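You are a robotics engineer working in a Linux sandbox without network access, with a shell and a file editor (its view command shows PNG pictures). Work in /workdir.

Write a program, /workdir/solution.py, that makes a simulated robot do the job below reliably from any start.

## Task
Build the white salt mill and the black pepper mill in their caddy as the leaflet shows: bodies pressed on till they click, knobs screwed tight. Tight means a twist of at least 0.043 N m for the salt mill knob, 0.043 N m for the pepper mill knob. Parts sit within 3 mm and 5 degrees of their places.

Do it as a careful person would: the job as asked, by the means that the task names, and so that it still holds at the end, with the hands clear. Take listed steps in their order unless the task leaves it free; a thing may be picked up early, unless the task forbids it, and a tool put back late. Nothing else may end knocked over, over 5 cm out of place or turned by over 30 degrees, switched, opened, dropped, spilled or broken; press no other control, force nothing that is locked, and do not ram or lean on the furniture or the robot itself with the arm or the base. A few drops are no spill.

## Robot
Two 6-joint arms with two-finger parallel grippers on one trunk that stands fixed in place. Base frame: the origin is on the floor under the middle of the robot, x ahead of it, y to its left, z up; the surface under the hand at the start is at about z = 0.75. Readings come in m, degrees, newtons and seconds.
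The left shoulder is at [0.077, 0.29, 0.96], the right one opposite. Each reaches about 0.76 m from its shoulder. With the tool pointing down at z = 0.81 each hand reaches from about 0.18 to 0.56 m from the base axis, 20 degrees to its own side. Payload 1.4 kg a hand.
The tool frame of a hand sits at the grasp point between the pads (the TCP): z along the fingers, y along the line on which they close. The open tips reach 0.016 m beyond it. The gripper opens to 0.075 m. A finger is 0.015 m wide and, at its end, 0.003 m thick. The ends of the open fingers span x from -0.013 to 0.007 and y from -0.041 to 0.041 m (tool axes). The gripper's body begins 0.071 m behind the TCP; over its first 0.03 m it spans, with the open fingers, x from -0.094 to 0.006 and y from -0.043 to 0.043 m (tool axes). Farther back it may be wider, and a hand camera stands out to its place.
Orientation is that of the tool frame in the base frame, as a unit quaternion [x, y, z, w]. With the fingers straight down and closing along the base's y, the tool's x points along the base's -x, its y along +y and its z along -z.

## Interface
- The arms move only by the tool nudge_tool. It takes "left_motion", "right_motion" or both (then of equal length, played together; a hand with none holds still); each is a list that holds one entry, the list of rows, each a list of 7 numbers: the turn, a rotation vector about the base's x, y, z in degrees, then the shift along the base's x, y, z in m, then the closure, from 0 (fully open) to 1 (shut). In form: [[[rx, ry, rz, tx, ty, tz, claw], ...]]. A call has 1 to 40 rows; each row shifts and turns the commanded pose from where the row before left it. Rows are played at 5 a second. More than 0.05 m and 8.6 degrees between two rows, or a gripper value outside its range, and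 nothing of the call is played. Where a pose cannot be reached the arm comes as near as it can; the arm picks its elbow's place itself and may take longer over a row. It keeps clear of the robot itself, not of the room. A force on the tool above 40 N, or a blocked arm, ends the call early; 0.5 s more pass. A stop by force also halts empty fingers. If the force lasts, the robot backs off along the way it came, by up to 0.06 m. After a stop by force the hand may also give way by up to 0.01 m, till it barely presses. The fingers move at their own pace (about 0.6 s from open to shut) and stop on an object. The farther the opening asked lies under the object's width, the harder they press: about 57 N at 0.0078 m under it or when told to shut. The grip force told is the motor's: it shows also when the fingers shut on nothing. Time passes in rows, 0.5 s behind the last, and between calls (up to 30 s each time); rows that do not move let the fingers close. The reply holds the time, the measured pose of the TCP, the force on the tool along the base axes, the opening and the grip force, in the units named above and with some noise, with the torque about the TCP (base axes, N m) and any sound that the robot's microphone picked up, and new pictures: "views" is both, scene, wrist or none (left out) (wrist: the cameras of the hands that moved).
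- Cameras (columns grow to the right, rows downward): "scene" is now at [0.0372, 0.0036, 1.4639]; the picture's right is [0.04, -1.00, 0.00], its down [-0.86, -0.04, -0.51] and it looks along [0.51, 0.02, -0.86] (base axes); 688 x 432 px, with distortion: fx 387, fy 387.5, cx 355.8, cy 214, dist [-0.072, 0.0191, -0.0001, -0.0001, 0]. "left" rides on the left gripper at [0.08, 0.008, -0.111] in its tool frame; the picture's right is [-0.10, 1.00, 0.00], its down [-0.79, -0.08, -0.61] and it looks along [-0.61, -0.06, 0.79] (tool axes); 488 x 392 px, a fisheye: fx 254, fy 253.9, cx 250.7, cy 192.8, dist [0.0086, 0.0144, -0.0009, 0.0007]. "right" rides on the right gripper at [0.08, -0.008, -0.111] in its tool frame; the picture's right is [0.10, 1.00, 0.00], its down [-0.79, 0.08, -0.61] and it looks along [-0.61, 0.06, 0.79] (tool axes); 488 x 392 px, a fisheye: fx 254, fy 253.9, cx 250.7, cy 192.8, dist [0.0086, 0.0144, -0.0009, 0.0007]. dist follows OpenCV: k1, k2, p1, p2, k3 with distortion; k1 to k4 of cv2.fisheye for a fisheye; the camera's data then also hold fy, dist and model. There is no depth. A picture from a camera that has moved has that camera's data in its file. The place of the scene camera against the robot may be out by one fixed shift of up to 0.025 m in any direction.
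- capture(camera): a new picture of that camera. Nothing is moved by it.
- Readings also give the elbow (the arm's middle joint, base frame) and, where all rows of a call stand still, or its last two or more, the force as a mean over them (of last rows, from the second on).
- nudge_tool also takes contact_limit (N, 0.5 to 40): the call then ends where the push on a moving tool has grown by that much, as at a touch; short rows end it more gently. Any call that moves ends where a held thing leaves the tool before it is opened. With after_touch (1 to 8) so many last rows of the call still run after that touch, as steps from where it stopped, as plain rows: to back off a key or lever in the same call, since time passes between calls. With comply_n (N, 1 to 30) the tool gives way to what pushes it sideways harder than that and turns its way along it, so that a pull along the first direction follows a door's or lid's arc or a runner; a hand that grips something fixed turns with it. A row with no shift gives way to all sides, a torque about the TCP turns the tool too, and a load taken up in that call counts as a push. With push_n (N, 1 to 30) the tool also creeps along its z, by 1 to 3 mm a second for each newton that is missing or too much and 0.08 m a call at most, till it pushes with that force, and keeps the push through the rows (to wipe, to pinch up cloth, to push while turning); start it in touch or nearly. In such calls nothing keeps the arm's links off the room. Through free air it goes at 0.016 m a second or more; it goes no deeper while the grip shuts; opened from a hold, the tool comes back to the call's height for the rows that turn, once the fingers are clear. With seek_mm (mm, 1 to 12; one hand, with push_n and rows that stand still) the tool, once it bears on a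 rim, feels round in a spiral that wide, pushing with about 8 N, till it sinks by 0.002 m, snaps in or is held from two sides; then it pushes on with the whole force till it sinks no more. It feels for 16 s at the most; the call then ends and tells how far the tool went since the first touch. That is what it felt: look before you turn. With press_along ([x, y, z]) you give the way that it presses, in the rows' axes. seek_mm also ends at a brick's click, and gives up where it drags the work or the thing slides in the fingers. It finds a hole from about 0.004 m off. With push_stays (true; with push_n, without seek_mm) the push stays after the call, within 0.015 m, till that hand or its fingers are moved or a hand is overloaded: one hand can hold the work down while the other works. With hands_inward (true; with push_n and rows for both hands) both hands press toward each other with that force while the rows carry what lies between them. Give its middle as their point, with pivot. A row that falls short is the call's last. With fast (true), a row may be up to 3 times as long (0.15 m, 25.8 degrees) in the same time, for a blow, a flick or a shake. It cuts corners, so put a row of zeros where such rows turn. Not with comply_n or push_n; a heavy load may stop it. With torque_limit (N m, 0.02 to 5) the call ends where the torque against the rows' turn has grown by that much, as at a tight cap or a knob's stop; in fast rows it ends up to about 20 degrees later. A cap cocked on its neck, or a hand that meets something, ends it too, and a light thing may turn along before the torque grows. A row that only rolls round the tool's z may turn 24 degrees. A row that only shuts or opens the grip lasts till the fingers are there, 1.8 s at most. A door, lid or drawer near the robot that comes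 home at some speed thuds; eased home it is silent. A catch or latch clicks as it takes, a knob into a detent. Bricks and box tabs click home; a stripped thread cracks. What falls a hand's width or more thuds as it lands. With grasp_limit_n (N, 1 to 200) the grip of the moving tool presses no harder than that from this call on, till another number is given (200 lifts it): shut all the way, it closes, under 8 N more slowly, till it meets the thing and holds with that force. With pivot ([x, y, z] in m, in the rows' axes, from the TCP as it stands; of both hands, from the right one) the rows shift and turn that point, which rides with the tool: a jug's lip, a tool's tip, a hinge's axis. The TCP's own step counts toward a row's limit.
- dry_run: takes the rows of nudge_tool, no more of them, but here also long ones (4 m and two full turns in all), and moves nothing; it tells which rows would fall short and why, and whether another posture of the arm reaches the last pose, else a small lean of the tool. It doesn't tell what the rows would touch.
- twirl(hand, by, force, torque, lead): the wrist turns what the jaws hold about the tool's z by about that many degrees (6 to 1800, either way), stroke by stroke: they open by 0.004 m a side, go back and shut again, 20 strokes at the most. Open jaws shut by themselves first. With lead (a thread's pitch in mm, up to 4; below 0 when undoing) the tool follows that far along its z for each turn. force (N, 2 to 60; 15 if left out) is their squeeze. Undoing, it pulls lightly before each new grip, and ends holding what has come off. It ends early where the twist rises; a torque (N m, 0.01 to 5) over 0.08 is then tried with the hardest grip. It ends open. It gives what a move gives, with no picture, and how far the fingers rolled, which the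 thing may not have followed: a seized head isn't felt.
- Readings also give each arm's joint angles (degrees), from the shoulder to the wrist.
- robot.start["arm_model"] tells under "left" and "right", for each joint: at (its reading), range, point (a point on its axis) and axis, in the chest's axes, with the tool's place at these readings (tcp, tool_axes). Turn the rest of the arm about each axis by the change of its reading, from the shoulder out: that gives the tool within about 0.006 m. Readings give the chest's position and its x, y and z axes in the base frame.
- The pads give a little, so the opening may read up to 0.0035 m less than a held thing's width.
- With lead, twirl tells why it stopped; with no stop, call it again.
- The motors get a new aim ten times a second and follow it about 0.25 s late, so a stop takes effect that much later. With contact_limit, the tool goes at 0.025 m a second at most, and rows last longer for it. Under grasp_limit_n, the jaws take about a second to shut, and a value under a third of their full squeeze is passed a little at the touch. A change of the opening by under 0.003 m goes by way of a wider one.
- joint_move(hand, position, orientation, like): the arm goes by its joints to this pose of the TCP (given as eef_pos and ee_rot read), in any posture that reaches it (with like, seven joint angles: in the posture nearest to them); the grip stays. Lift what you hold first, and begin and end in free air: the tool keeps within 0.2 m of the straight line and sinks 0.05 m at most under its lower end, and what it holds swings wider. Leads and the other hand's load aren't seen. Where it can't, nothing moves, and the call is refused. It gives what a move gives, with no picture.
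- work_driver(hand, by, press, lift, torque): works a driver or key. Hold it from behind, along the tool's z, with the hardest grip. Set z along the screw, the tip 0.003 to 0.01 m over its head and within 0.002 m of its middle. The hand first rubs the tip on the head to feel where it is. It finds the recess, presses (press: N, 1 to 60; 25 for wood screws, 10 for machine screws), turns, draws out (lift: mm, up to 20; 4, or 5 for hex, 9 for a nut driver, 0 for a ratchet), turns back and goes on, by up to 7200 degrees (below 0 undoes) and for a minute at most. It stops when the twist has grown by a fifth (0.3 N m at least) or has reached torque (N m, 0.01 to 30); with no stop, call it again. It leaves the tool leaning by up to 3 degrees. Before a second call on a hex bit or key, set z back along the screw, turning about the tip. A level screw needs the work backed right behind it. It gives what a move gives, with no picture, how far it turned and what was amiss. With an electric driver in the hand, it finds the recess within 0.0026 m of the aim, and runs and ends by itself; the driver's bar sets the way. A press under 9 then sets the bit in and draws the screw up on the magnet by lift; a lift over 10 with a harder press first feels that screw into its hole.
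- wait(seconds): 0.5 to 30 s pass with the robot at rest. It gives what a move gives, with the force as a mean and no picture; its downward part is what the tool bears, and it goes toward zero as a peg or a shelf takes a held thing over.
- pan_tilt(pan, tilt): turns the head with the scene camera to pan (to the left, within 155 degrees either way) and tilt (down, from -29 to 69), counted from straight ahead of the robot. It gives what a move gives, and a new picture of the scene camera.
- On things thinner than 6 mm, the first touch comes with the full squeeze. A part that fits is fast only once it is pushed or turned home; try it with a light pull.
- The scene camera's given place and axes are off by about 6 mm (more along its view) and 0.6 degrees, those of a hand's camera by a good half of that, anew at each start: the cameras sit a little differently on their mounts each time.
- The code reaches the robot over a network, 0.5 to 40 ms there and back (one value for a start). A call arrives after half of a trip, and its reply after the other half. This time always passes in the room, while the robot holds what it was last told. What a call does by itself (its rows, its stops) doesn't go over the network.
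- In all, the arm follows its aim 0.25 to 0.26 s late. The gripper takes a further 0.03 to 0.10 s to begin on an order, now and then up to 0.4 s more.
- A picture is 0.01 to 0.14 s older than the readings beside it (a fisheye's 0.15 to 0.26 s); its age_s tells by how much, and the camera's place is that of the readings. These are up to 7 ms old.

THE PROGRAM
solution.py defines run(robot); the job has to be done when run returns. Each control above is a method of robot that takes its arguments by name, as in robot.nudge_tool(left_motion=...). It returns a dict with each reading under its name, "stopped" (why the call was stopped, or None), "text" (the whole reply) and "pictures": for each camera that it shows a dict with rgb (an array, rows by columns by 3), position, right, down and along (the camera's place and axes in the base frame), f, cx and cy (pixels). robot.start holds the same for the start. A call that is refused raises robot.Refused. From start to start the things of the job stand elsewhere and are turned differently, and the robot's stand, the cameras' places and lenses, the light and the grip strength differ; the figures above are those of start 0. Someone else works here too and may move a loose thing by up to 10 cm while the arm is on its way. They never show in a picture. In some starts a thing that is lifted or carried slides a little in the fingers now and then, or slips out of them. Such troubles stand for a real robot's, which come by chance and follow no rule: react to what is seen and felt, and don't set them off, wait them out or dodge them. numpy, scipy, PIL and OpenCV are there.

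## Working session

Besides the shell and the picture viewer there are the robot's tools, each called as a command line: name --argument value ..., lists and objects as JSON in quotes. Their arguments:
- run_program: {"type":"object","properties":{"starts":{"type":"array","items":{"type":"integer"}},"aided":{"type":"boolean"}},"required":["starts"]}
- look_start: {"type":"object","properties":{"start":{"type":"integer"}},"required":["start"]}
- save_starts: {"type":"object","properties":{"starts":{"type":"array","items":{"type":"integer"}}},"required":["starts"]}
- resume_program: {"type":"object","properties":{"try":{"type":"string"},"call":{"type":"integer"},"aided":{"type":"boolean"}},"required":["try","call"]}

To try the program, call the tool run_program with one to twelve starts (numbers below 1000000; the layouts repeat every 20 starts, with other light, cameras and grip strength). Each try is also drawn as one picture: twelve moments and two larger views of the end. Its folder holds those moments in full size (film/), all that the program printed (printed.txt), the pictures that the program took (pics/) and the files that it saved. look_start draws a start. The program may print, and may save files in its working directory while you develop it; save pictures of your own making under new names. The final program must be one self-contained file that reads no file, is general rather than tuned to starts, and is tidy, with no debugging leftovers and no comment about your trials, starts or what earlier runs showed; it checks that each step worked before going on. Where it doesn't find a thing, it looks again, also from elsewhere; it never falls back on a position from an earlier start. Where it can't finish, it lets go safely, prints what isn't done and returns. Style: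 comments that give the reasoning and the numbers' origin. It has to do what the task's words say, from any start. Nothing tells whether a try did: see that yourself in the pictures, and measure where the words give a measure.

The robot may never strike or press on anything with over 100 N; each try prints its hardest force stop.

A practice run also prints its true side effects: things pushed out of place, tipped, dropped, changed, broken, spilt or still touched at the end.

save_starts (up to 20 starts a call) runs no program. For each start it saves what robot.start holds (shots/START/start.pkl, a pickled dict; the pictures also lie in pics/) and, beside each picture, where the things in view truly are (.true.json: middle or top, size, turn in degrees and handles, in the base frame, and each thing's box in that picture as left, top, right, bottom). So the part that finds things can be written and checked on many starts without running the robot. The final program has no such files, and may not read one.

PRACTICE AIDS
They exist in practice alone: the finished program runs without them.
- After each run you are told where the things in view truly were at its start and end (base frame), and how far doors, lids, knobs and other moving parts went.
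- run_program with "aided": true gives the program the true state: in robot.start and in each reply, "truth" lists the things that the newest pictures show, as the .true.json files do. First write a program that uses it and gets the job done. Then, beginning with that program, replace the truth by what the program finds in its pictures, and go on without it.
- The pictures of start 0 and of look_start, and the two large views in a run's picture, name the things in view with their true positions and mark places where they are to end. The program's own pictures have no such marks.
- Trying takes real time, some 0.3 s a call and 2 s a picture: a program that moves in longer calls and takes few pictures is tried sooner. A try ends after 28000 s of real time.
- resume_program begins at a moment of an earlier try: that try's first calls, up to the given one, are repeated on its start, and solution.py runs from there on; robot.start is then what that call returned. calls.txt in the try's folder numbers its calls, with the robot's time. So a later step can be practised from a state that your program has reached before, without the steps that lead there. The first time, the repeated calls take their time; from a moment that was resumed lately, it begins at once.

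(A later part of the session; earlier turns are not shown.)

```bash
cd /workdir && cat src/p5_find.py src/p6_world.py
```

```text
# ---------------------------------------------------------------- finding things

# Maps of the table have cells of 2 mm, and reach farther than the hands do.
CELL, CORNER, CELLS = 2 * MM, np.array([0.0, -0.8]), (480, 800)
GRID = np.dstack([CORNER + CELL * np.dstack(np.indices(CELLS)), np.full(CELLS, TABLE)])


def cell(X):
    return np.clip((X[..., :2] - CORNER) / CELL + 0.5, 0, np.subtract(CELLS, 1)).astype(np.int32)


def disc(radius):
    return cv2.getStructuringElement(cv2.MORPH_ELLIPSE, (2 * radius + 1,) * 2)


def ramp(value, low, high):
    return np.clip((value - low) / (high - low), 0, 1)


def fill(image, cells, value):
    hull = cv2.convexHull(np.ascontiguousarray(cells[:, ::-1] * 8, np.float32)).round().astype(np.int32)
    return cv2.fillConvexPoly(image, hull, value, shift=3)


class Chart:
    """A picture laid flat on the table, and how clearly each cell shows something other than
    wood. Colours count against the wood nearby, so light, shade and cast don't matter."""

    def __init__(self, view):
        self.view, self.eye = view, view.p
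        uv = view.project(GRID).reshape(*CELLS, 2)
        steep = np.linalg.norm(GRID - view.p, axis=2) < 2.2 * (view.p[2] - TABLE)
        self.seen = (view.at(view.free, uv) > 0) & steep
        red, green, blue = np.log(np.maximum(view.sample(uv), 0) + 6).transpose(2, 0, 1)
        colour = np.dstack([red - blue, green - 0.6 * red - 0.4 * blue, (red + green + blue) / 3])
        # Wood is the only warm colour that covers much of the table.
        usual = np.median(colour[self.seen & (colour[..., 0] > 0.3)], axis=0) if self.seen.any() else np.zeros(3)
        wood = self.seen & (np.abs(colour - usual) < [0.25, 0.1, 0.7]).all(axis=2)
        for _ in range(2):
            weight = np.float32(wood)[..., None]
            sums = cv2.GaussianBlur(cv2.resize(np.dstack([colour * weight, weight]), None, fx=0.25, fy=0.25,
                                               interpolation=cv2.INTER_AREA), (0, 0), 4)
            warmth, tint, light = (colour - cv2.resize((sums[..., :3] + 0.003 * usual) / (sums[..., 3:] + 0.003),
                                                       CELLS[::-1])).transpose(2, 0, 1)
            # The kit is white, grey, steel and black; what is green or orange isn't of it.
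            foreign = np.maximum(ramp(tint, 0.1, 0.25), ramp(warmth, 0.25, 0.5)) * ramp(light, -0.9, -0.6)
            self.odd = np.max([ramp(-warmth, 0.08, 0.33), ramp(-light, 0.3, 0.6), foreign], axis=0)
            wood = self.seen & (cv2.dilate(self.odd, disc(2)) < 0.2)
        self.light, self.explained = light, np.zeros(CELLS, np.uint8)
        # Nothing of the kit is 0.12 m both ways; the robot's base shows before the table's edge.
        vast = cv2.morphologyEx(np.uint8(~self.seen | (self.odd > 0.4)), cv2.MORPH_OPEN, np.ones((61, 61), np.uint8))
        self.blind = (vast > 0) | ~self.seen | (GRID[..., 0] < 0.22) | (cv2.dilate(foreign, disc(2)) > 0.6)

    def shadow(self, X):
        """Where points show in the chart, in cells."""
        reach = (self.eye[2] - TABLE) / np.maximum(self.eye[2] - X[..., 2:], 0.02)
        return (self.eye[:2] + (X[..., :2] - self.eye[:2]) * reach - CORNER) / CELL

    def explain(self, thing):
        for X in thing.pieces(0.005):
            fill(self.explained, self.shadow(X), 1)

    def evidence(self):
        """1 for what may be a part, 0 for wood, and a half where the picture can't tell."""
        blind = self.blind | (cv2.dilate(self.explained, disc(2)) > 0)
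        return np.pad(np.where(blind, 0.5, self.odd), 200, constant_values=0.5).astype(np.float32)

    def filled(self, thing):
        """How much of a thing's outline shows something."""
        inner = np.zeros(CELLS, np.uint8)
        for X in thing.pieces():
            fill(inner, self.shadow(X), 1)
        return self.evidence()[200:-200, 200:-200][inner > 0].mean() if inner.any() else 0.5

    def match(self, evidence, shape, p, R, reach):
        """Shift a shape by up to reach cells to where it covers the most evidence and has the
        least just round it. Returns the difference of the two, and the place."""
        spots = [self.shadow(placed(X, p, R)) for X in shape.pieces()]
        low = np.floor(np.vstack(spots).min(axis=0)).astype(int) - 5
        high = np.ceil(np.vstack(spots).max(axis=0)).astype(int) + 6
        if (low < reach - 200).any() or (high > np.add(CELLS, 200 - reach)).any():
            return 0.0, p
        inner = np.zeros(high - low, np.uint8)
        for spot in spots:
            fill(inner, spot - low, 1)
        outer = cv2.dilate(inner, disc(4)) - cv2.dilate(inner, disc(1))
        window = evidence[tuple(slice(a + 200 - reach, b + 200 + reach) for a, b in zip(low, high))]
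        scores = cv2.matchTemplate(window, np.float32(inner / inner.sum() - outer / outer.sum()), cv2.TM_CCORR)
        shift = np.subtract(np.unravel_index(scores.argmax(), scores.shape), reach)
        return scores.max(), p + np.r_[shift * CELL * (1 - shape.height / 2 / (self.eye[2] - TABLE)), 0]

    def sharpen(self, shape, p, R):
        """Move a shape a little to where its rims lie best on the picture's edges. Returns how
        well they do, and the pose."""
        points, normals = outline(self.view, shape, p, R, [(shape, p, R)], 1.0)
        if len(points) < 5:
            return 0.0, p, R
        places = p + np.array([(x, y, 0) for x in range(-3, 4) for y in range(-3, 4)]) * MM
        turns = [rz(a * DEG) @ R for a in range(-3, 4)] if isinstance(shape, Slab) else [R]
        uv = self.view.project(np.array([placed(points, places, axes) for axes in turns])).reshape(-1, len(points), 2)
        merits = self.view.edge_score(uv, normals, 0).mean(axis=1)
        return merits.max(), places[merits.argmax() % len(places)], turns[merits.argmax() // len(places)]

    def lightness(self, X):
        cells = cell(self.shadow(X) * CELL + CORNER)
        return self.light[cells[..., 0], cells[..., 1]]

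    def sightings(self, shape, least):
        """Poses on the table at which the shape stands out by least or more: (score, p, R)."""
        evidence, found = self.evidence(), []
        shown = (evidence * (evidence != 0.5))[200:-200, 200:-200]
        girth = min(shape.half) if isinstance(shape, Slab) else shape.radius
        if girth < 0.012:
            # A small part is a spot of its own, not much larger than itself, and not the end of something.
            _, spots, sizes, _ = cv2.connectedComponentsWithStats(cv2.dilate(np.uint8(shown > 0.25), disc(1)))
            shown = shown * (sizes[spots, 4] * CELL ** 2 < (4.6 * girth) ** 2 + 0.0003)
        mass = cv2.blur(shown, (int(1.4 * girth / CELL),) * 2)
        turns = [rz(a * DEG) for a in range(0, 180, 6)] if isinstance(shape, Slab) else [np.eye(3)]
        # A shape's outline changes slowly with its place, so one serves for a tile of 25 cells.
        for tile in np.unique(np.argwhere(mass > least) // 25, axis=0):
            p = np.r_[CORNER + (tile * 25 + 12) * CELL, TABLE]
            p[:2] += (self.eye - p)[:2] * shape.height / 2 / (self.eye[2] - TABLE)
            score, p, R = max(((*self.match(evidence, shape, p, R, 13), R) for R in turns), key=lambda m: m[0])
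            if score > 0.7 * least:
                found.append(max(((*self.match(evidence, shape, p, spin @ R, 5), spin @ R)
                                  for spin in turns[:2] + turns[-1:]), key=lambda m: m[0]))
        found.sort(key=lambda m: -m[0])
        return [(score, p, R) for k, (score, p, R) in enumerate(found)
                if score > least and mass[tuple(cell(self.shadow(p + UP * shape.height / 2) * CELL + CORNER))] > 0.2
                and all(np.linalg.norm(p - other[1]) > girth for other in found[:k])]

# ---------------------------------------------------------------- the robot and what it knows

MILLS = ("salt", "pepper")
SOCKETS = np.array([(-30, 0, 2), (30, 0, 2)]) * MM
# What tells the slabs' two ends apart: the caddy's white lettering, and the salt shaft's white cone.
MARKS = {"caddy": box(-65, 65, -37, -28, 18, 18, 3), "holder": box(-34, -26, -4, 4, 14, 20, 3)}
# How light things are, as the logarithm of their ratio to the wood.
TONES = {"salt": (-0.1, 2), "pepper": (-4, -0.15), "spring": (-0.6, 0.2), "salt knob": (0.1, 2), "pepper knob": (-4, -0.6),
         "caddy": (-0.9, 0.6), "holder": (-0.75, 0.15)}
# Things that are looked for together, as they look alike, and how clearly they must stand out.
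LOOKALIKES = {("caddy",): 0.55, ("holder",): 0.65, ("body",): 0.6, ("foot", "head"): 0.68, ("ring",): 0.68,
              ("knob",): 0.65, ("spring",): 0.5}


class Setback(Exception):
    """A step didn't work out as planned; the job goes on from what is then seen."""


class World:
    """The robot's calls, and the belief about arms, cameras and things that follows from them."""

    def __init__(self, robot):
        self.robot, self.reply, self.heard, self.adrift = robot, robot.start, "", False
        self.rng = np.random.default_rng(0)
        self.belief = Belief()
        self.arms = [Arm(self.belief, name, robot.start) for name in SIDE]
        self.head = Frame(self.belief)
        self.caddy, self.holder = Thing(self.belief, "caddy"), Thing(self.belief, "holder")
        self.parts = [Thing(self.belief, kind, mill) for kind in PARTS for mill in MILLS]
        self.things = [self.caddy, self.holder, *self.parts]
        for mill, socket in zip(MILLS, SOCKETS):
            self.part(mill, "shaft").attach(self.holder, socket, np.eye(3), spread(0.6, np.array([0.4, 0.4, 0])))
        # Of all else on the table, in cells of 8 mm: how high it can be, and where something was seen.
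        self.ceiling, self.suspect = np.full(GRID[::4, ::4].shape[:2], 0.5), False
        self.clutter = np.zeros(CELLS, np.float32)

    def part(self, mill, kind):
        return next(t for t in self.parts if (t.mill, t.kind) == (mill, kind))

    def other(self, arm):
        return self.arms[arm is self.arms[0]]

    def known(self):
        return [t for t in self.things if t.known()]

    # ------------------------------------------------ calls

    def call(self, tool, **arguments):
        try:
            self.reply = getattr(self.robot, tool)(**arguments)
        except self.robot.Refused as refusal:
            self.lose_aim(refusal)
        for arm in self.arms:
            arm.read(self.reply)
        self.heard += " ".join(line for line in self.reply["text"].split("\n") if line.startswith("heard"))
        return self.reply

    def lose_aim(self, why):
        """After a stop the robot's aim is only known to lie near the readings."""
        for arm in self.arms:
            arm.aim = arm.read_pose
        self.adrift = True
        raise Setback(why)

    def play(self, arm, rows, views="none", **options):
        for first in range(0, len(rows), 40):
            reply = self.call("nudge_tool", **{arm.name + "_motion": [rows[first:first + 40]]},
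                              views=views if first + 40 >= len(rows) else "none", **options)
            why = reply["stopped"] or "out of reach" in reply["text"] and "a pose was out of reach"
            thing = arm.held
            if thing and ("left the tool" in str(why) or arm.opening < 0.4 * PARTS[thing.kind].width):
                thing.found, arm.held, why = False, None, f"the {thing.name} slipped out of the fingers"
            if why:
                self.lose_aim(why)

    # ------------------------------------------------ following things by their edges

    def take_in(self, view, things, solid=True):
        """Fit the things' outlines to a picture and learn from those that fit; returns how well
        each thing in view fits, from 0 to 1."""
        def traced():
            solids = [(t.shape, *t.pose()) for t in things if solid]
            traces = [t for t in (Trace(view, thing, solids) for thing in things) if len(t.points) >= 10]
            for trace in traces:
                trace.linearise()
            return traces

        prior, traces = self.belief.x.copy(), traced()
        doubt = np.array([t.doubt() for t in traces])
        if (doubt > 2).any():
            search(self.belief, view, traces, self.rng)
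        for reaches in ((4, 2.5), (2, 1.5)):
            traces = traced()
            if traces:
                P = settle(self.belief, view, traces, prior, reaches)
        good = [t for t in traces if t.support > 0.3]
        # After a wide search a middling fit may be chance.
        if not good or np.median(doubt) > 6 and np.mean([t.support for t in traces]) < 0.45:
            self.belief.x = prior
        else:
            self.belief.P = P if len(good) == len(traces) else settle(self.belief, view, good, prior, (1.5,))
        view.refresh()
        return {t.thing: t.support for t in traces}

    def follow_slide(self, view, thing):
        """Note if a held part has slid along its axis."""
        p, R = thing.pose()
        points, normals = outline(view, thing.shape, p, R, [(thing.shape, p, R)])
        if len(points) < 10:
            return
        shifts = np.arange(-30, 11) * MM
        uv = view.project(placed(points, p + np.outer(shifts, R[:, 2]), R)).reshape(len(shifts), -1, 2)
        merits = view.edge_score(uv, normals, 2).mean(axis=1)
        if merits.max() > merits[np.abs(shifts) < 1.5 * MM].max() + 0.06:
            thing.p += thing.local()[1][:, 2] * shifts[merits.argmax()]
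            self.belief.loosen(thing.block, spread(np.array([1.2, 0.2, 1.2]), np.array([0.3, 2, 0.3])))

    def see(self, arm):
        """Learn from the hand's picture in the last reply."""
        self.view = view = View(self.reply["pictures"][arm.name], arm.camera)
        if arm.opening > 0.06 and not arm.held:
            arm.fingers.shape = Fingers(arm.opening)
            self.take_in(view, [arm.fingers], solid=False)
            view.responses.clear()
        arm.mask(view)
        for X in self.other(arm).pieces():
            view.cover(X, 1)
        if arm.held:
            self.follow_slide(view, arm.held)
        self.fits = self.take_in(view, self.known())
        for foot in self.parts[:2]:
            if foot.parent is self.caddy:
                # The well leaves the foot 1.6 mm each way.
                off = self.belief.x[foot.block][:2]
                off *= 1.8 * MM / max(np.linalg.norm(off), 1.8 * MM)
        return self.fits

    # ------------------------------------------------ finding things by their colour

    def pin(self, view, thing, p, R):
        """Set a thing on the table where it shows in a picture. That ties it to the camera, to
        about a pixel, and so it shares the doubt of the camera's place."""
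        slab = isinstance(thing.shape, Slab)
        thing.attach(None, p, R, spread(np.array([200, 200, 0]), np.array([0, 0, 90 * slab])))
        X = placed(thing.shape.cloud[::4] if slab else UP[None] * thing.shape.height / 2, p, R)
        self.belief.confirm(view.flow(X).reshape(-1, 6) @ (thing.twists() - view.camera.twists()) / 0.8)

    def discover(self, chart):
        """Look for all that is missing, large things first, as they hide and resemble the most."""
        for thing in self.known():
            chart.explain(thing)
        for kinds, least in LOOKALIKES.items():
            while offers := [offer for kind in kinds for offer in self.offers(chart, kind, least)]:
                _, thing, p, R = max(offers, key=lambda offer: offer[0])
                self.pin(chart.view, thing, p, R)
                for t in self.known():
                    if thing in t.carriers():
                        chart.explain(t)
        self.carve(chart)

    def offers(self, chart, kind, least):
        """The sightings that suit a missing thing of a kind: merit, thing and pose."""
        missing, shape = [t for t in self.things if t.kind == kind and not t.found], SHAPES[kind]
        for score, p, R in chart.sightings(shape, least) if missing else ():
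            edges, p, R = chart.sharpen(shape, p, R)
            tone = np.median(chart.lightness(placed(shape.cloud * [0.8, 0.8, 1], p, R)))
            for thing in missing:
                if kind in MARKS:
                    # Parts may hide the marks later on, but then the former turn is known.
                    ways, former = (R, rz(np.pi) @ R), thing.pose()
                    R = max(ways, key=lambda R: R[:, 0] @ former[1][:, 0] if former[0].any()
                            else chart.lightness(placed(MARKS[kind], p, R)).mean())
                darkest, lightest = TONES.get(kind) or TONES.get(thing.name) or TONES[thing.mill]
                if darkest < tone < lightest:
                    # A foot's many fine rims show less clearly than a head's few.
                    yield score + edges + 0.17 * (kind == "foot"), thing, p, R

    def audit(self, chart, things):
        """Check that things still stand where they are thought to, and look for the missing."""
        for thing in things:
            chart.explained[:] = 0
            for t in self.known():
                if thing not in t.carriers():
                    chart.explain(t)
            p, R = thing.pose()
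            score, place = chart.match(chart.evidence(), thing.shape, p, R, 12)
            thing.found = chart.filled(thing) > 0.35 and (score < 0.5 or np.linalg.norm(place - p) < 0.007)
        chart.explained[:] = 0
        self.discover(chart)

    def carve(self, chart):
        """Bound the height of all that isn't of the kit: nothing stands where wood shows through."""
        kit = cv2.dilate(chart.explained, disc(4)) > 0
        strange = cv2.morphologyEx(np.uint8(chart.seen & (chart.odd > 0.3) & ~kit), cv2.MORPH_OPEN, disc(2))
        # Closing fills what shows through a clear thing.
        strange = cv2.dilate(cv2.morphologyEx(strange, cv2.MORPH_CLOSE, disc(12)), disc(2)) > 0
        clear = np.pad(chart.seen[1:-1, 1:-1] & ~strange[1:-1, 1:-1], 1)
        for height in np.r_[0:0.1:0.01, 0.1:0.25:0.02]:
            cells = cell(chart.shadow(GRID[::4, ::4] + UP * height) * CELL + CORNER)
            self.ceiling[clear[cells[..., 0], cells[..., 1]] & (self.ceiling > height)] = height
        # The robot's own base shows before the table's edge.
        self.suspect = self.suspect | (strange & (GRID[..., 0] > 0.24))[::4, ::4]
        tops = np.where(self.suspect & (self.ceiling > 0), TABLE + self.ceiling + 0.005, 0)
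        self.clutter = np.roll(np.kron(tops, np.ones((4, 4))), (-2, -2), (0, 1)).astype(np.float32)

    def overview(self):
        """Check and find things with the head's camera; both hands must be at rest."""
        picture = self.call("pan_tilt", pan=0, tilt=52)["pictures"]["scene"]
        first = not self.head.p.any()
        if first:
            axes = np.array([picture[axis] for axis in ("right", "down", "along")]).T
            self.head.attach(None, picture["position"], Rotation.from_matrix(axes).as_matrix(), spread(13, 0.5))
        view = View(picture, self.head)
        for arm in self.arms:
            for X in arm.pieces():
                view.cover(X, 15 if first else 4)
        self.audit(Chart(view), [t for t in self.known() if t.parent is None])
```

```bash
cd /workdir && cat src/p7_plan.py src/p8_hands.py
```

```text
# ---------------------------------------------------------------- keeping clear

REST = np.array([0.2, 0.33, 1.0])  # the left hand's resting place, out of the head's view


class Room:
    """A height map of all that stands on the table, swollen by several margins."""

    MARGINS = np.array([0, 4, 8, 14, 22, 32]) * MM

    def __init__(self, clutter, things, pieces=()):
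        # A thin rod counts as thicker, so that it can't slip between the hand's points.
        pieces, tops = [*pieces, *(X for thing in things for X in thing.pieces(0.006))], np.zeros_like(clutter)
        for X in sorted(pieces, key=lambda X: X[:, 2].max()):
            fill(tops, cell(X), X[:, 2].max())
        self.levels = np.dstack([cv2.dilate(np.maximum(tops, clutter), disc(round(m / CELL))) for m in self.MARGINS])

    def clearance(self, X):
        """The least gap of each set of points (the last axis but one) to any thing."""
        cells = cell(X)
        above = (X[..., 2:].astype(np.float32) - self.levels[cells[..., 0], cells[..., 1]]).min(axis=-2)
        return np.minimum(above, self.MARGINS).max(axis=-1)


def robot_gap(arm, X):
    """The gap of sets of points to the trunk and to the other hand at its resting place."""
    x, y = X[..., 0], X[..., 1] * arm.side
    return np.minimum(np.hypot(x, y) - 0.13, np.hypot(x - REST[0] + 0.02, y + REST[1]) - 0.12).min(axis=-1)


def link_cloud(points):
    """Points under the wrist and the forearm, which are about 0.09 m thick."""
    middles = np.vstack([np.linspace(points[2], points[3], 6), points[4:5]])
    return (middles[:, None] + 0.045 * np.vstack([OUTWARD[::16] * 0.8 - UP * 0.6, -UP])).reshape(-1, 3)


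def route(arm, goal, room, insist=False):
    """Postures from here to the goal posture, by way of one or two raised ones, spaced by how
    near they pass to anything. If no way is clear: None, or with insist the clearest one."""
    cloud = hand_cloud(round(max(arm.opening, 0.075 * (1 - arm.closure)), 3))
    if arm.held:
        cloud = np.vstack([cloud, placed(arm.held.shape.cloud, *arm.held.local())])

    def survey(postures):
        chains = [arm.chain(q) for q in postures]
        X = np.array([np.vstack([placed(cloud, p, R), link_cloud(points)]) for p, R, points, _ in chains])
        return X, np.min([room.clearance(X), robot_gap(arm, X), X[..., 2].min(axis=1) - TABLE], axis=0)

    def leg(a, b):
        span = np.abs(b - a) @ [0.5, 0.45, 0.35, 0.25, 0.18, 0.12]
        gaps = survey(np.linspace(a, b, int(span / 0.025) + 2))[1]
        return span * (1 + 12 * np.mean((1 - gaps / 0.032) ** 2)) + 100 * (gaps.min() < least)

    def raised(q):
        """Postures above q with the same pitch of the hand, as far as the wrist allows."""
        tucks = np.array([(25, -25), (5, -5), (0, -25), (-15, 20)]) * DEG
        choices = [q[1:3] + share * (tuck - q[1:3]) for tuck in tucks for share in (0.3, 0.6, 1)]
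        choices += [q[1:3] + np.array(step) * DEG for step in ((-7, 0), (-15, 0), (-8, -12), (-18, -18), (-28, 0))]
        out = np.array([[q[0], a, b, min(q[1:4].sum() - a - b, -9 * DEG), *q[4:]] for a, b in choices])
        return [q, *out[arm.leeway(out) > 2 * DEG]]

    start = arm.posture()
    least = min(0.008, survey([start, goal])[1].min() - MM)
    ups, downs = ([(leg(end, q), q) for q in raised(end)] for end in (start, goal))
    ways = sorted((c + d + np.abs(b - a) @ [0.5, 0.45, 0.35, 0.25, 0.18, 0.12], i, j)
                  for i, (c, a) in enumerate(ups) for j, (d, b) in enumerate(downs))
    best, corners = np.inf if insist else 100, None
    for bound, i, j in ways:
        if bound >= best:
            break
        cost = ups[i][0] + downs[j][0] + leg(ups[i][1], downs[j][1])
        if cost < best:
            best, corners = 0.95 * cost, [start, ups[i][1], downs[j][1], goal]
    if corners is None:
        return None
    # The arm trails its rows and so cuts corners by about half a row: rows are short where it
    # is tight, and toward the end, so that the arm comes to rest without swinging.
    fine = np.vstack([np.linspace(a, b, int(np.abs(b - a).max() / DEG) + 2) for a, b in zip(corners, corners[1:])])
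    X, gaps = survey(fine)
    steps = np.linalg.norm(np.diff(X[:, :len(cloud)], axis=0), axis=2).max(axis=1)
    to_go = np.cumsum(steps[::-1])[::-1]
    pace = np.minimum(np.clip(1.5 * gaps[1:], 0.012, 0.05), 0.012 + 0.5 * to_go)
    clock = np.r_[0, np.cumsum(np.maximum(steps / pace, np.abs(np.diff(fine, axis=0)).max(axis=1) / (7 * DEG)) + 1e-9)]
    ticks = np.linspace(0, clock[-1], int(clock[-1]) + 2)[1:]
    return np.stack([np.interp(ticks, clock, joint) for joint in fine.T], axis=1)


# ---------------------------------------------------------------- choosing a grip

YAWS = np.arange(48) * 7.5 * DEG
SPINS = np.array([rz(a) for a in YAWS])
LEANS = np.arange(-35, 61, 5) * DEG
PAD = np.array([0, 0, 0.008])  # the middle of the pads' square ends, in the tool frame


def grip_on(kind, lean):
    """A part's pose in the tool frame when the fingers lean so to its axis, with their lowest
    corner at the part's grip height."""
    height = PARTS[kind].grip + 0.0065 * np.cos(lean) + 0.0068 * abs(np.sin(lean))
    axes = attitude(0, lean).T
    return PAD - height * axes[:, 2], axes


def tool_at(grip, p, R):
    """The tool's pose that gives a gripped part this pose (or these poses)."""
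    axes = R @ grip[1].T
    return p - axes @ grip[0], axes


class Stand:
    """A place where the hand takes or leaves a part: its lower end is at p, and it goes
    straight through the given heights over p. The whole hand must keep off the room; what the
    part sits on or slides over (own) only concerns the hand's body."""

    def __init__(self, p, rises, opening, room, own=None):
        self.p, self.rises, self.room, self.own = p, np.array(rises), room, own
        self.cloud = hand_cloud(min(opening, 0.075))

    def costs(self, arm, grip):
        """How awkward each turn of the hand is; infinite where the hand can't reach or hasn't room."""
        places, axes = tool_at(grip, self.p, SPINS)
        places = places + UP * self.rises[:, None, None]
        postures = arm.posture_for(places, np.broadcast_to(axes, (*places.shape, 3)))
        spare = arm.leeway(postures).min(axis=0)
        costs, k = np.full(len(axes), np.inf), np.nonzero(spare > 1.5 * DEG)[0]
        if len(k):
            X = placed(self.cloud, places[:, k], axes[k])
            body = X[0][:, self.cloud[:, 2] < -0.06]
            gap = np.min([*self.room.clearance(X), robot_gap(arm, body), body[..., 2].min(axis=-1) - TABLE - 0.004], axis=0)
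            if self.own:
                gap = np.minimum(gap, 2 * self.own.clearance(body))
            cost = (2 * np.maximum(1 - spare[k] / (12 * DEG), 0) ** 2 + 3 * np.maximum(1 - gap / 0.022, 0) ** 2
                    + 0.12 * postures[0, k, 5] ** 2)
            costs[k] = np.where(gap > 0.0035, cost, np.inf)
        return costs

    def table(self, arms, kind, leans=LEANS):
        """The costs for each arm, lean and turn."""
        return np.array([[self.costs(arm, grip_on(kind, lean)) for lean in leans] for arm in arms])


def best_grip(pick, put):
    """From two tables: the least cost of one grip for both places, and its arm, lean and
    turn at the first place, as indices. A steep hand is stiffer and sees the fit from above."""
    costs = pick.min(axis=2) + put.min(axis=2) + 0.3 * (LEANS / (40 * DEG)) ** 2
    k = np.unravel_index(costs.argmin(), costs.shape)
    return costs[k], *k, pick[k].argmin()


def over_span(table, count):
    """The cost of turning from each turn through the next count steps clockwise."""
    return np.max([np.roll(table, k, axis=-1) for k in range(count + 1)], axis=0)


def widest_stroke(table):
    """The lean, first turn and number of steps of the widest easy stroke in one arm's table."""
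    for count in range(24, 1, -1):
        costs = over_span(table, count) + 0.3 * (LEANS[:, None] / (40 * DEG)) ** 2
        lean, first = np.unravel_index(costs.argmin(), costs.shape)
        if costs[lean, first] < 1.2 + 6 / count:
            return lean, first, count
    return 0, 0, 0


# ---------------------------------------------------------------- moving, taking and leaving

# Where the left hand looks from, well above all parts: place, and the hand's turn from the arm's
# direction and its lean in degrees. The first four postures differ enough to gauge the arm.
LOOKOUTS = [((0.40, 0.15, 0.98), 0, 10), ((0.38, 0.08, 0.95), 50, 0), ((0.50, 0.20, 0.95), -30, 25),
            ((0.34, 0.35, 0.97), 5, 0), ((0.50, 0.33, 0.95), -70, 20), ((0.32, 0.05, 0.96), 0, 0),
            ((0.52, 0.22, 0.96), 20, 20), ((0.42, 0.25, 0.95), 60, 5), ((0.28, 0.25, 0.95), -20, -12)]


class Hands(World):
    def room(self, without=(), pieces=()):
        things = [t for t in self.known() if t not in without and not isinstance(t.parent, Arm)]
        return Room(self.clutter, things, [*pieces, *(X for arm in self.arms if arm.steadying for X in arm.pieces())])

    def look(self, arm, rows=(), free=True):
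        """Play rows, come to rest, and learn from the hand's picture."""
        self.play(arm, [*rows, *arm.still(2)], views="wrist")
        if free and arm.lag() > 1.2 * DEG:
            self.play(arm, arm.still(4), views="wrist")
        if free and rows:
            arm.learn_trail()
        return self.see(arm)

    def way_to(self, arm, p, R):
        """Rows that bring the hand through free air to a pose."""
        if not self.other(arm).steadying:
            self.rest(self.other(arm))
        goal = arm.posture_for(p, R)
        path = route(arm, goal, self.room()) if arm.leeway(goal) > -3 * DEG else None
        if path is None:
            raise Setback(f"no clear way for the {arm.name} hand")
        arm.resting = False
        return arm.rows(path)

    def rest(self, arm):
        if not arm.resting:
            self.play(arm, arm.rows(route(arm, arm.posture_for(REST * [1, arm.side, 1], DOWN), self.room(), insist=True)))
            arm.resting = True

    def rise(self, arm, by):
        p, R = arm.pose()
        return self.look(arm, arm.rows(arm.line(p + UP * by, R, step=0.011)))

    def look_round(self, lookouts, wanted=()):
        """Look over the table with both hands, or only till the wanted things are found."""
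        for arm in sorted(self.arms, key=lambda arm: arm.resting):
            for place, heading, lean in lookouts:
                if wanted and all(t.known() for t in wanted):
                    return
                p = np.array(place) * [1, arm.side, 1]
                x, y, _ = p - shoulder(arm.side)
                R = attitude(np.arctan2(y, x) + heading * arm.side * DEG, lean * DEG)
                if not arm.held and route(arm, arm.posture_for(p, R), self.room()) is not None:
                    self.check(self.look(arm, self.way_to(arm, p, R)), always=True)

    def check(self, fits, always=False):
        """Where a loose thing's outline doesn't fit in the last picture, look for it anew."""
        doubtful = [t for t, fit in fits.items() if t.parent is None and fit < 0.35]
        if doubtful or always:
            self.audit(Chart(self.view), doubtful)

    def steer(self, arm, goal, point, limits, tries=4, slant=UP):
        """Correct the tool's pose toward goal() till the miss at a point of the tool frame is
        within limits, or as small as it gets; returns that miss. A miss along slant counts as
        one in height only."""
        weights = np.diag(1 / limits)
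        weights[:2, 2] = -slant[:2] / limits[:2]
        for left in range(tries, -1, -1):
            (p, R), (origin, axes) = goal(), arm.pose()
            miss = np.r_[origin - p + (axes - R) @ point, turn_vector(axes @ R.T)]
            posture = arm.trimmed(p, R, point, weights) if left and np.linalg.norm(weights @ miss) > 1.3 else None
            if posture is None:
                return miss
            self.play(arm, arm.rows([posture]) + arm.still(1))

    def surround(self, arm, thing, grip, spin, opening):
        """Bring the open fingers down round a part, with the hand turned by spin. On the way
        check that it, and all that might be in the way, still stands where it stood."""
        def goal(rise=0.0):
            return tool_at(grip, thing.pose()[0] + UP * rise, spin)

        def go(rows):
            self.check(self.look(arm, rows))
            if any(not t.known() or np.linalg.norm(t.pose()[0] - p) > 0.02 for t, p in places.items()):
                raise Setback(f"something near the {thing.name} has been moved")

        places = {t: t.pose()[0] for t in self.known() if np.linalg.norm((t.pose()[0] - thing.pose()[0])[:2]) < 0.2}
        if not self.other(arm).steadying:
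            self.rest(self.other(arm))
        arm.open_to(opening)
        go(self.way_to(arm, *goal(0.045)))
        # A thing that has only just been found again is looked at once more from above.
        if np.linalg.norm((goal()[0] - arm.pose()[0])[:2]) > 0.007:
            go(arm.rows(arm.line(*goal(0.04))))
        go(arm.rows(arm.line(*goal(0.005), step=0.013)))
        if np.linalg.norm(self.steer(arm, goal, PAD, spread(0.9, 2), 3)[:3]) > 0.007:
            raise Setback(f"the hand doesn't get to the {thing.name}")

    def shut(self, arm, thing, force):
        rows = arm.ease()
        arm.open_to(0)
        for _ in range(4):
            self.play(arm, rows + arm.still(2), grasp_limit_n=force)
            if self.reply[arm.name + "_grasp_force"] > 0.5 * force:
                break
            rows = []
        # The pads give, so the opening reads up to 3.5 mm under the width.
        if abs(arm.opening - PARTS[thing.kind].width + 0.001) > 0.0035:
            raise Setback(f"the fingers didn't close on the {thing.name}")

    def take(self, arm, thing, grip, spin):
        """Grip a part and lift it a little."""
        part = PARTS[thing.kind]
        self.surround(arm, thing, grip, spin, part.width + 0.022)
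        self.shut(arm, thing, part.force)
        # The fingers centre the part and square it to their faces.
        (p, R), (origin, axes) = thing.pose(), arm.pose()
        p, R = (p - origin) @ axes, axes.T @ R
        height = (PAD - p) @ R[:, 2]
        middle = (p + height * R[:, 2]) * [1, 0, 1]
        R = turn_onto(R[:, 2], unit(R[:, 2] * [1, 0, 1])) @ R
        thing.attach(arm, middle - height * R[:, 2], R, spread(np.array([1.0, 0.4, 0.8]), np.array([0.5, 1.0, 0.3])))
        arm.held = thing
        self.rise(arm, 0.035)

    def upright(self, arm, p):
        """The tool pose that holds the part in the hand upright on p."""
        return tool_at(arm.grip(), p, rz(self.heading))

    def carry(self, arm, stand, costs):
        """Bring the held part to the top of a stand, with the hand turned the least awkward way."""
        if np.isinf(costs.min()):
            raise Setback(f"the {arm.held.name} can't be put down as it is held")
        self.heading = YAWS[costs.argmin()]
        self.look(arm, self.way_to(arm, *self.upright(arm, stand.p + UP * stand.rises.max())))

    def lower(self, arm, p, touch=False):
        """Bring the held part straight to p; slowly where it may touch something."""
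        path = arm.line(*self.upright(arm, p), step=0.003 if touch else 0.011)
        return self.look(arm, arm.rows(path), free=not touch)

    def press(self, arm, force):
        """Push the held part down where it stands."""
        posture, point = arm.posture(), arm.held.local()[0]
        self.play(arm, arm.rows([posture] * 4, force * np.array([0.4, 0.8, 1, 1]), point))

    def let_go(self, arm, gap=0.012):
        rows = arm.ease() + arm.still(1)
        arm.open_to(arm.opening + gap)
        arm.held = None
        self.play(arm, rows + arm.still(2))

    def table_stand(self, thing, p, room=None):
        return Stand(p, (0, 0.02, 0.045), PARTS[thing.kind].width + 0.022, room or self.room([thing]))

    def free_stands(self, thing):
        """Free places on the table for a part, the handiest for both hands first."""
        room = self.room([thing])
        places = np.array([(x, y, TABLE) for x in np.arange(0.27, 0.56, 0.035) for y in np.arange(-0.28, 0.29, 0.035)])
        places = places[room.clearance(places[:, None] + OUTWARD[::8] * 0.03 + UP * 0.003) >= 0.022]
        places = sorted(places, key=lambda p: np.hypot(p[0] - 0.36, p[1] - 0.2 * thing.pose()[0][1]))
        return [self.table_stand(thing, p, room) for p in places[:16]]

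    def put_down(self, arm, stands):
        """Set the held part down at the easiest of some stands."""
        thing = arm.held
        if not stands:
            raise Setback(f"no free place for the {thing.name}")
        stand, costs = min(((stand, stand.costs(arm, arm.grip())) for stand in stands), key=lambda pair: pair[1].min())
        self.carry(arm, stand, costs)
        self.lower(arm, stand.p + UP * 0.006)
        self.lower(arm, stand.p - UP * 0.002, touch=True)
        thing.attach(None, [*thing.pose()[0][:2], stand.p[2]], np.eye(3), spread(np.array([1.5, 1.5, 0]), 0))
        self.let_go(arm, 0.02)
        self.rise(arm, 0.045)

    def withdraw(self):
        """From wherever a step broke off: hands straight up and to rest, keeping what they carry."""
        for arm in sorted(self.arms, key=lambda arm: arm.steadying):
            if not arm.resting:
                if not arm.held:
                    self.let_go(arm, 0.018)
                arm.steadying = False
                # A finished mill stands 0.156 m high.
                lowest = arm.held.pose()[0][2] if arm.held else arm.pose()[0][2] - 0.016
                if lowest < TABLE + 0.165:
                    self.rise(arm, TABLE + 0.175 - lowest)
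                self.rest(arm)
        if self.adrift:
            for arm in self.arms:
                # A move to a given pose makes the robot's aim known again.
                self.call("joint_move", hand=arm.name, position=arm.aim[0].round(4).tolist(),
                          orientation=Rotation.from_matrix(arm.aim[1]).as_quat().tolist())
            self.adrift = False
```

```bash
cd /workdir && cat src/p9_job.py
```

```text
# ---------------------------------------------------------------- the job

PITCH = 0.8 * MM
# A knob goes 4.8 mm, or six turns, down its thread; near the end the head turns along with it.
TURNS = 7.4
# The task asks for 0.043 N m. The reading scatters by about 0.02, so it has to show this, twice.
TIGHT = 0.065


class Job(Hands):
    def __init__(self, robot):
        super().__init__(robot)
        self.ready, self.whim = False, 0.0
        self.turned, self.tight = dict.fromkeys(MILLS, 0.0), set()

    # ------------------------------------------------ places

    def well(self, mill):
        return np.r_[self.caddy.shape.wells[MILLS.index(mill)], self.caddy.shape.floor]

    def axis(self, mill, height=0.0):
        """The point of a mill's axis this high over its foot's lower end."""
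        foot = self.part(mill, "foot")
        return (foot.pose()[0] if foot.home else placed(self.well(mill)[None], *self.caddy.pose())[0]) + UP * height

    def tip(self, mill, height):
        """The point this high on the upright through the shaft's tip."""
        p, R = self.part(mill, "shaft").pose()
        return p + R[:, 2] * SHAPES["shaft"].height + UP * (height - TIP)

    def height(self, thing):
        return thing.pose()[0][2] - self.axis(thing.mill)[2]

    def mill_stand(self, thing, rises, opening, pieces=()):
        own = [t for t in self.parts if t.mill == thing.mill and t.home] + [self.caddy]
        return Stand(self.axis(thing.mill), rises, opening, self.room([thing, *own], pieces), Room(self.clutter, own))

    def vary(self, costs):
        """After a setback the costs are shaken, so that the step is tried another way."""
        return costs + self.whim * self.rng.random(costs.shape[:-1] + (1,)) + self.whim * self.rng.random(len(YAWS))

    def seek(self, *things):
        """Make sure that it is known where things are."""
        if not all(t.known() for t in things):
            self.withdraw()
            self.overview()
            self.look_round(LOOKOUTS[::-1], things)
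        for thing in things:
            if not thing.known():
                raise Setback(f"the {thing.name} is nowhere to be seen")

    # ------------------------------------------------ bringing a part to its mill

    def fetch(self, thing, put):
        """Take a part with a grip that also suits its mill, whose costs are put; returns the arm.
        Where that is awkward, the part is first set down at a place that is handier."""
        def picks():
            return self.vary(self.table_stand(thing, thing.pose()[0]).table(self.arms, thing.kind))

        def take(plan):
            cost, hand, lean, first = plan
            if np.isinf(cost):
                raise Setback(f"no grip brings the {thing.name} to its mill")
            self.take(self.arms[hand], thing, grip_on(thing.kind, LEANS[lean]), SPINS[first])
            return self.arms[hand]

        pick = picks()
        direct = best_grip(pick, put)
        if direct[0] > 3 + 2 * self.whim and thing.kind != "shaft":
            ways = [(stand, stand.table(self.arms, thing.kind)) for stand in self.free_stands(thing)]
            costs = [best_grip(pick, table)[0] + best_grip(table, put)[0] + 1.5 for _, table in ways]
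            if min(costs, default=np.inf) < direct[0]:
                stand, table = ways[np.argmin(costs)]
                self.put_down(take(best_grip(pick, table)), [stand])
                direct = best_grip(picks(), put)
        return take(direct)

    def fit(self, thing):
        arm, part = next((arm for arm in self.arms if arm.held is thing), None), PARTS[thing.kind]
        if arm and thing.kind != "shaft":
            # A try has failed, so it is gripped anew. A shaft wouldn't stand.
            self.put_down(arm, self.free_stands(thing))
        self.seek(self.caddy, thing)
        stand = self.mill_stand(thing, np.linspace(part.seat, part.high, 4), part.width + 0.012)
        # A head must be free to turn by 68 degrees, to find the shaft's square.
        span = 9 * (thing.kind == "head")
        if not (arm and arm.held):
            arm = self.fetch(thing, over_span(self.vary(stand.table(self.arms, thing.kind)), span))
        costs = self.vary(stand.costs(arm, arm.grip()))
        self.carry(arm, stand, np.minimum(over_span(costs, span), over_span(costs, span // 2) + 5))
        place = self.caddy.pose()[0]
        self.check({self.caddy: self.fits.get(self.caddy, 1)})
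        if not self.caddy.found or np.linalg.norm(self.caddy.pose()[0] - place) > 0.005:
            raise Setback("the caddy has been moved")
        getattr(self, "fit_" + thing.kind)(arm, thing.mill)

    # ------------------------------------------------ fitting

    def aim(self, arm, place, across=0.5, short=0.0):
        """Bring the held part onto the shoulder's arc through place(), so far short of it."""
        point = arm.held.local()[0]
        slant = arm.arc(point) / arm.arc(point)[2]
        limits = spread(np.array([across, across, 1.8]), np.array([1.2, 1.2, 3]))
        self.steer(arm, lambda: self.upright(arm, place() + short * slant), point, limits, slant=slant)

    def nod(self, arm, height):
        """Bring the held part to a height by the shoulder alone. Joints that move together
        break loose at different moments, which throws the part aside; one joint can't."""
        way = height - self.height(arm.held)
        angles = np.linspace(0, way / arm.arc(arm.held.local()[0])[2], int(abs(way) / 0.003) + 2)[1:]
        self.look(arm, arm.rows(arm.posture() + np.outer(angles, np.eye(6)[1])), free=False)

    def feel(self, arm, centre, radius):
        """Slide the held part once round a circle under a push of 2 N. The soft wrist lets it
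        trail by a few millimetres, so it truly goes round a smaller circle."""
        places = centre + radius * np.vstack([OUTWARD[0] / 2, OUTWARD[::12], OUTWARD[4], OUTWARD[16] / 2, 0 * UP])
        rows = arm.rows([arm.posture_for(*self.upright(arm, p)) for p in places], 2.0, arm.held.local()[0])
        self.stir(arm.held.mill, 2)
        self.look(arm, rows, free=False)

    def enter(self, arm, line, mouth, depth, radii=(2.5, 4, 5.5)):
        """Line the held part up over a narrow mouth at this height on line(mill, height), and
        lower it in by depth. If it lands on the rim it feels round by radii (mm); then it is lifted
        and tried again, also nearer and farther, as the camera judges distance least well."""
        thing = arm.held
        self.lower(arm, line(thing.mill, mouth + 0.008))
        for aside in np.array([0, 0, 1.5, -1.5, 0, 3, -3]) * MM:
            def place():
                return line(thing.mill, mouth) + aside * unit((thing.pose()[0] - arm.camera.pose()[0]) * [1, 1, 0])

            self.aim(arm, place, short=0.0045)
            self.nod(arm, mouth - depth)
            for radius in (*radii, None):
                if self.height(thing) < mouth - depth / 2:
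                    return
                if radius:
                    self.feel(arm, place(), radius * MM)
            self.stir(thing.mill)
            self.nod(arm, mouth + 0.009)
        raise Setback(f"the {thing.name} doesn't go in")

    def stir(self, mill, strength=1):
        """A touch may shift the caddy on the table and a mill in its well, and tilt a bare shaft."""
        foot, shaft = self.part(mill, "foot"), self.part(mill, "shaft")
        self.belief.loosen(self.caddy.block, strength * spread(np.array([0.3, 0.3, 0]), np.array([0, 0, 0.3])))
        if foot.home:
            self.belief.fade(foot.block, 0.8, spread(np.array([0.9, 0.9, 0.3]), 0))
        if shaft.home and not self.part(mill, "head").home:
            self.belief.fade(shaft.block, 0.85, spread(0.3, np.array([0.6, 0.6, 0])))

    def leave(self, arm, play, rise, gap=0.012):
        """Let go of a part on its seat, where it has this much play (mm), and draw the hand up."""
        thing, seat = arm.held, PARTS[arm.held.kind].seat
        if thing.kind == "foot":
            thing.attach(self.caddy, self.well(thing.mill), np.eye(3), spread(np.array([play, play, 0.3]), 0))
        else:
            if thing.kind == "knob":
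                seat = np.clip(self.height(thing), seat + 0.003, seat + 0.0055)
            thing.attach(self.part(thing.mill, "foot"), UP * seat, np.eye(3), spread(np.array([play, play, 0.4]), 0))
        thing.home = True
        self.stir(thing.mill)
        self.let_go(arm, gap)
        self.rise(arm, rise)

    # ------------------------------------------------ the leaflet's steps
    # Heights are over the foot's lower end: the well's rim is at 7.4 mm, the foot's socket at 14.6,
    # its rim at 19.6, the ring's top at 30 and the body's top at 100.

    def fit_foot(self, arm, mill):
        self.enter(arm, self.axis, 0.0074, 0.007)
        self.leave(arm, 0.9, 0.04)

    def fit_shaft(self, arm, mill):
        self.enter(arm, self.axis, 0.0146, 0.007)
        self.lower(arm, self.axis(mill, 0.003), touch=True)
        self.leave(arm, 0.3, 0.085, 0.022)

    def fit_ring(self, arm, mill):
        self.aim(arm, lambda: self.tip(mill, TIP + 0.01), 1.5)
        self.lower(arm, self.axis(mill, 0.085))
        self.lower(arm, self.axis(mill, 0.045))
        self.enter(arm, self.axis, 0.0196, 0.005)
        self.leave(arm, 0.5, 0.13)

    def fit_spring(self, arm, mill):
        self.enter(arm, self.tip, TIP, 0.006, radii=())
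        for height in (0.11, 0.07, 0.033):
            self.lower(arm, self.axis(mill, height))
        self.leave(arm, 1.2, 0.12)

    def fit_body(self, arm, mill):
        self.aim(arm, lambda: self.tip(mill, TIP + 0.01), 1.5)
        self.lower(arm, self.axis(mill, 0.085))
        self.heard = ""
        self.enter(arm, self.axis, 0.03, 0.009)
        self.lower(arm, self.axis(mill, 0.012), touch=True)
        for force in (4, 9, 15, 0):
            if "snap" in self.heard or "click" in self.heard:
                return self.leave(arm, 0.2, 0.065)
            self.press(arm, force)
        raise Setback(f"the {mill} body didn't click")

    def fit_head(self, arm, mill):
        head = arm.held
        self.enter(arm, self.tip, TIP, 0.007, radii=())
        # Its square hole meets the shaft's square at 120 mm, and takes it within some 15 degrees.
        for step in (0, 1, 1, 1, -0.5, -1, -1):
            if step:
                self.heading -= step * 22.5 * DEG
                self.play(arm, arm.rows(arm.line(*self.upright(arm, self.tip(mill, 0.124)))))
                self.aim(arm, lambda: self.tip(mill, 0.123), 0.8)
            self.lower(arm, self.tip(mill, 0.113), touch=True)
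            if self.height(head) < 0.117:
                break
        else:
            raise Setback(f"the {mill} head doesn't go over the shaft's square")
        self.enter(arm, self.axis, 0.1, 0.007)
        self.press(arm, 2)
        self.leave(arm, 0.5, 0.055)

    def fit_knob(self, arm, mill):
        self.enter(arm, self.tip, TIP, 0.007)
        self.press(arm, 2)
        self.leave(arm, 0.5, 0.04)

    # ------------------------------------------------ screwing

    def knob_costs(self, mill, arms, pieces=()):
        stand = self.mill_stand(self.part(mill, "knob"), PARTS["knob"].seat + np.array([0, 0.02, 0.05]), 0.03, pieces)
        return stand.table(arms, "knob")

    def start_strokes(self, arm, knob, stroke):
        lean, first, count = stroke
        if not count:
            raise Setback(f"no room to turn the {knob.name}")
        self.grip, self.headings = grip_on("knob", LEANS[lean]), YAWS[first] - YAWS[:count + 1]
        self.surround(arm, knob, self.grip, SPINS[first], 0.03)

    def swing(self, arm, knob, headings, push=0.0):
        """Rows that swing the hand round the knob's axis."""
        path = np.array([arm.posture_for(*tool_at(self.grip, knob.pose()[0], rz(a))) for a in headings])
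        if arm.leeway(path).min() < -5 * DEG:
            raise Setback(f"the hand can't swing round the {knob.name}")
        return arm.rows(path, push, self.grip[0])

    def swing_back(self, arm, knob):
        self.stir(knob.mill)
        self.belief.loosen(knob.block, spread(np.array([0.1, 0.1, 0.15]), 0))
        self.look(arm, self.swing(arm, knob, self.headings[-2::-1]))
        self.steer(arm, lambda: tool_at(self.grip, knob.pose()[0], rz(self.headings[0])), PAD, spread(1.0, 3), 2)

    def run_down(self, mill):
        """Turn the knob down its thread with one hand, pushing a little till the thread has taken."""
        knob = self.part(mill, "knob")
        self.seek(knob)
        strokes = [widest_stroke(table) for table in self.knob_costs(mill, self.arms)]
        arm, stroke = max(zip(self.arms, strokes),
                          key=lambda pair: pair[1][2] * (1 + self.whim * self.rng.random()) - 4 * pair[0].resting)
        self.start_strokes(arm, knob, stroke)
        sweep = (self.headings[0] - self.headings[-1]) / (2 * np.pi)
        while True:
            self.shut(arm, knob, 12)
            self.play(arm, self.swing(arm, knob, self.headings[1:], 1.5 * (self.turned[mill] < 2)))
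            self.let_go(arm, 0.01)
            self.turned[mill] += sweep
            knob.p[2] = max(knob.p[2] - 0.9 * PITCH * sweep, PARTS["knob"].seat)
            if self.turned[mill] >= TURNS:
                return self.rise(arm, 0.05)
            self.swing_back(arm, knob)

    def plan_tightening(self, mill):
        """The best pair: one hand lying nearly level round the head, the other turning the knob."""
        head, leans, plans = self.part(mill, "head"), np.array([70, 80, 90]) * DEG, []
        stand = self.mill_stand(head, PARTS["head"].seat + np.array([0, 0.02, 0.05]), 0.07)
        for holder, table in zip(self.arms, self.vary(stand.table(self.arms, "head", leans))):
            # It is least in the way when it points at the other arm's shoulder.
            way = shoulder(-holder.side) - head.pose()[0]
            for costs, lean in zip(table + 0.5 * wrap(YAWS - np.arctan2(way[1], way[0])) ** 2, leans):
                if np.isfinite(costs.min()):
                    grip, spin = grip_on("head", lean), SPINS[costs.argmin()]
                    pieces = holder.pieces(holder.posture_for(*tool_at(grip, head.pose()[0], spin)), 0.05)
                    stroke = widest_stroke(self.knob_costs(mill, [self.other(holder)], pieces)[0])
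                    merit = min(stroke[2], 10) - 2 * costs.min() - abs(LEANS[stroke[0]]) / (20 * DEG) - 50 * (not stroke[2])
                    plans.append((merit, holder, grip, spin, stroke))
        if not plans:
            raise Setback(f"no hand can hold the {head.name}")
        return max(plans, key=lambda plan: plan[0])[1:]

    def twist(self, arm, knob):
        """Swing the hand clockwise; returns the torque about the knob's axis against it."""
        self.play(arm, self.swing(arm, knob, self.headings[1:]) + arm.still(2))
        torques = [arm.moment[2]]
        for _ in range(2):
            self.play(arm, arm.still(1))
            torques.append(arm.moment[2])
        return np.mean(torques)

    def tighten(self, mill):
        """Hold the head and turn the knob till the fingers slip round it, which at a grip of 18 N
        they do at about 0.1 N m. The arm's own friction is measured first, with open fingers."""
        head, knob = self.part(mill, "head"), self.part(mill, "knob")
        self.seek(knob)
        holder, grip, spin, stroke = self.plan_tightening(mill)
        arm = self.other(holder)
        self.surround(holder, head, grip, spin, 0.07)
        self.shut(holder, head, 25)
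        holder.steadying = True
        self.stir(mill)
        self.start_strokes(arm, knob, stroke)
        idle, torques = self.twist(arm, knob), [0.0]
        while min(torques[-2:]) < TIGHT:
            if len(torques) > 14:
                raise Setback(f"the {knob.name} doesn't get tight")
            self.swing_back(arm, knob)
            self.shut(arm, knob, 18)
            torques.append(self.twist(arm, knob) - idle)
            self.let_go(arm, 0.01)
        self.rise(arm, 0.05)
        self.rest(arm)
        holder.steadying = False
        self.let_go(holder, 0.025)
        self.rise(holder, 0.05)
        if self.height(knob) > PARTS["knob"].seat + 0.0025:
            raise Setback(f"the {knob.name} isn't down on the head")
        self.tight.add(mill)

    # ------------------------------------------------ the whole job

    def prepare(self):
        """Find the things, and learn from them how the arms and cameras truly sit."""
        for arm in self.arms:
            self.rest(arm)
        self.overview()
        self.look_round(LOOKOUTS[:4])
        self.look_round(LOOKOUTS[4:], self.things)
        self.ready = True

    def left_to_do(self):
        """The steps that aren't done, in the leaflet's order: name, method and its arguments."""
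        return ([("look over the table", self.prepare)] * (not self.ready)
                + [(f"fit the {t.name}", self.fit, t) for t in self.parts if not t.home]
                + [(f"screw down the {mill} knob", self.run_down, mill) for mill in MILLS if self.turned[mill] < TURNS]
                + [(f"tighten the {mill} knob", self.tighten, mill) for mill in MILLS if mill not in self.tight])

    def build(self):
        """Do the steps, each with up to six tries; returns why it gave up, if it did."""
        setbacks, why = Counter(), None
        while steps := self.left_to_do():
            name, step, *arguments = steps[0]
            try:
                if why and self.ready:
                    self.withdraw()
                    self.overview()
                why, self.whim = None, min(0.5 * setbacks[name], 1.5)
                step(*arguments)
            except Setback as setback:
                why, setbacks[name] = setback, setbacks[name] + 1
                self.note_setback(setback)
                if setbacks[name] == 6:
                    return why

    def finish(self):
        """Put down what is still in a hand, a shaft in its holder, and take the hands clear."""
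        self.withdraw()
        for arm in self.arms:
            if arm.held and arm.held.kind == "shaft":
                socket = placed(SOCKETS, *self.holder.pose())[MILLS.index(arm.held.mill)]
                self.put_down(arm, [self.table_stand(arm.held, socket)])
            elif arm.held:
                self.put_down(arm, self.free_stands(arm.held))
            self.rest(arm)
```

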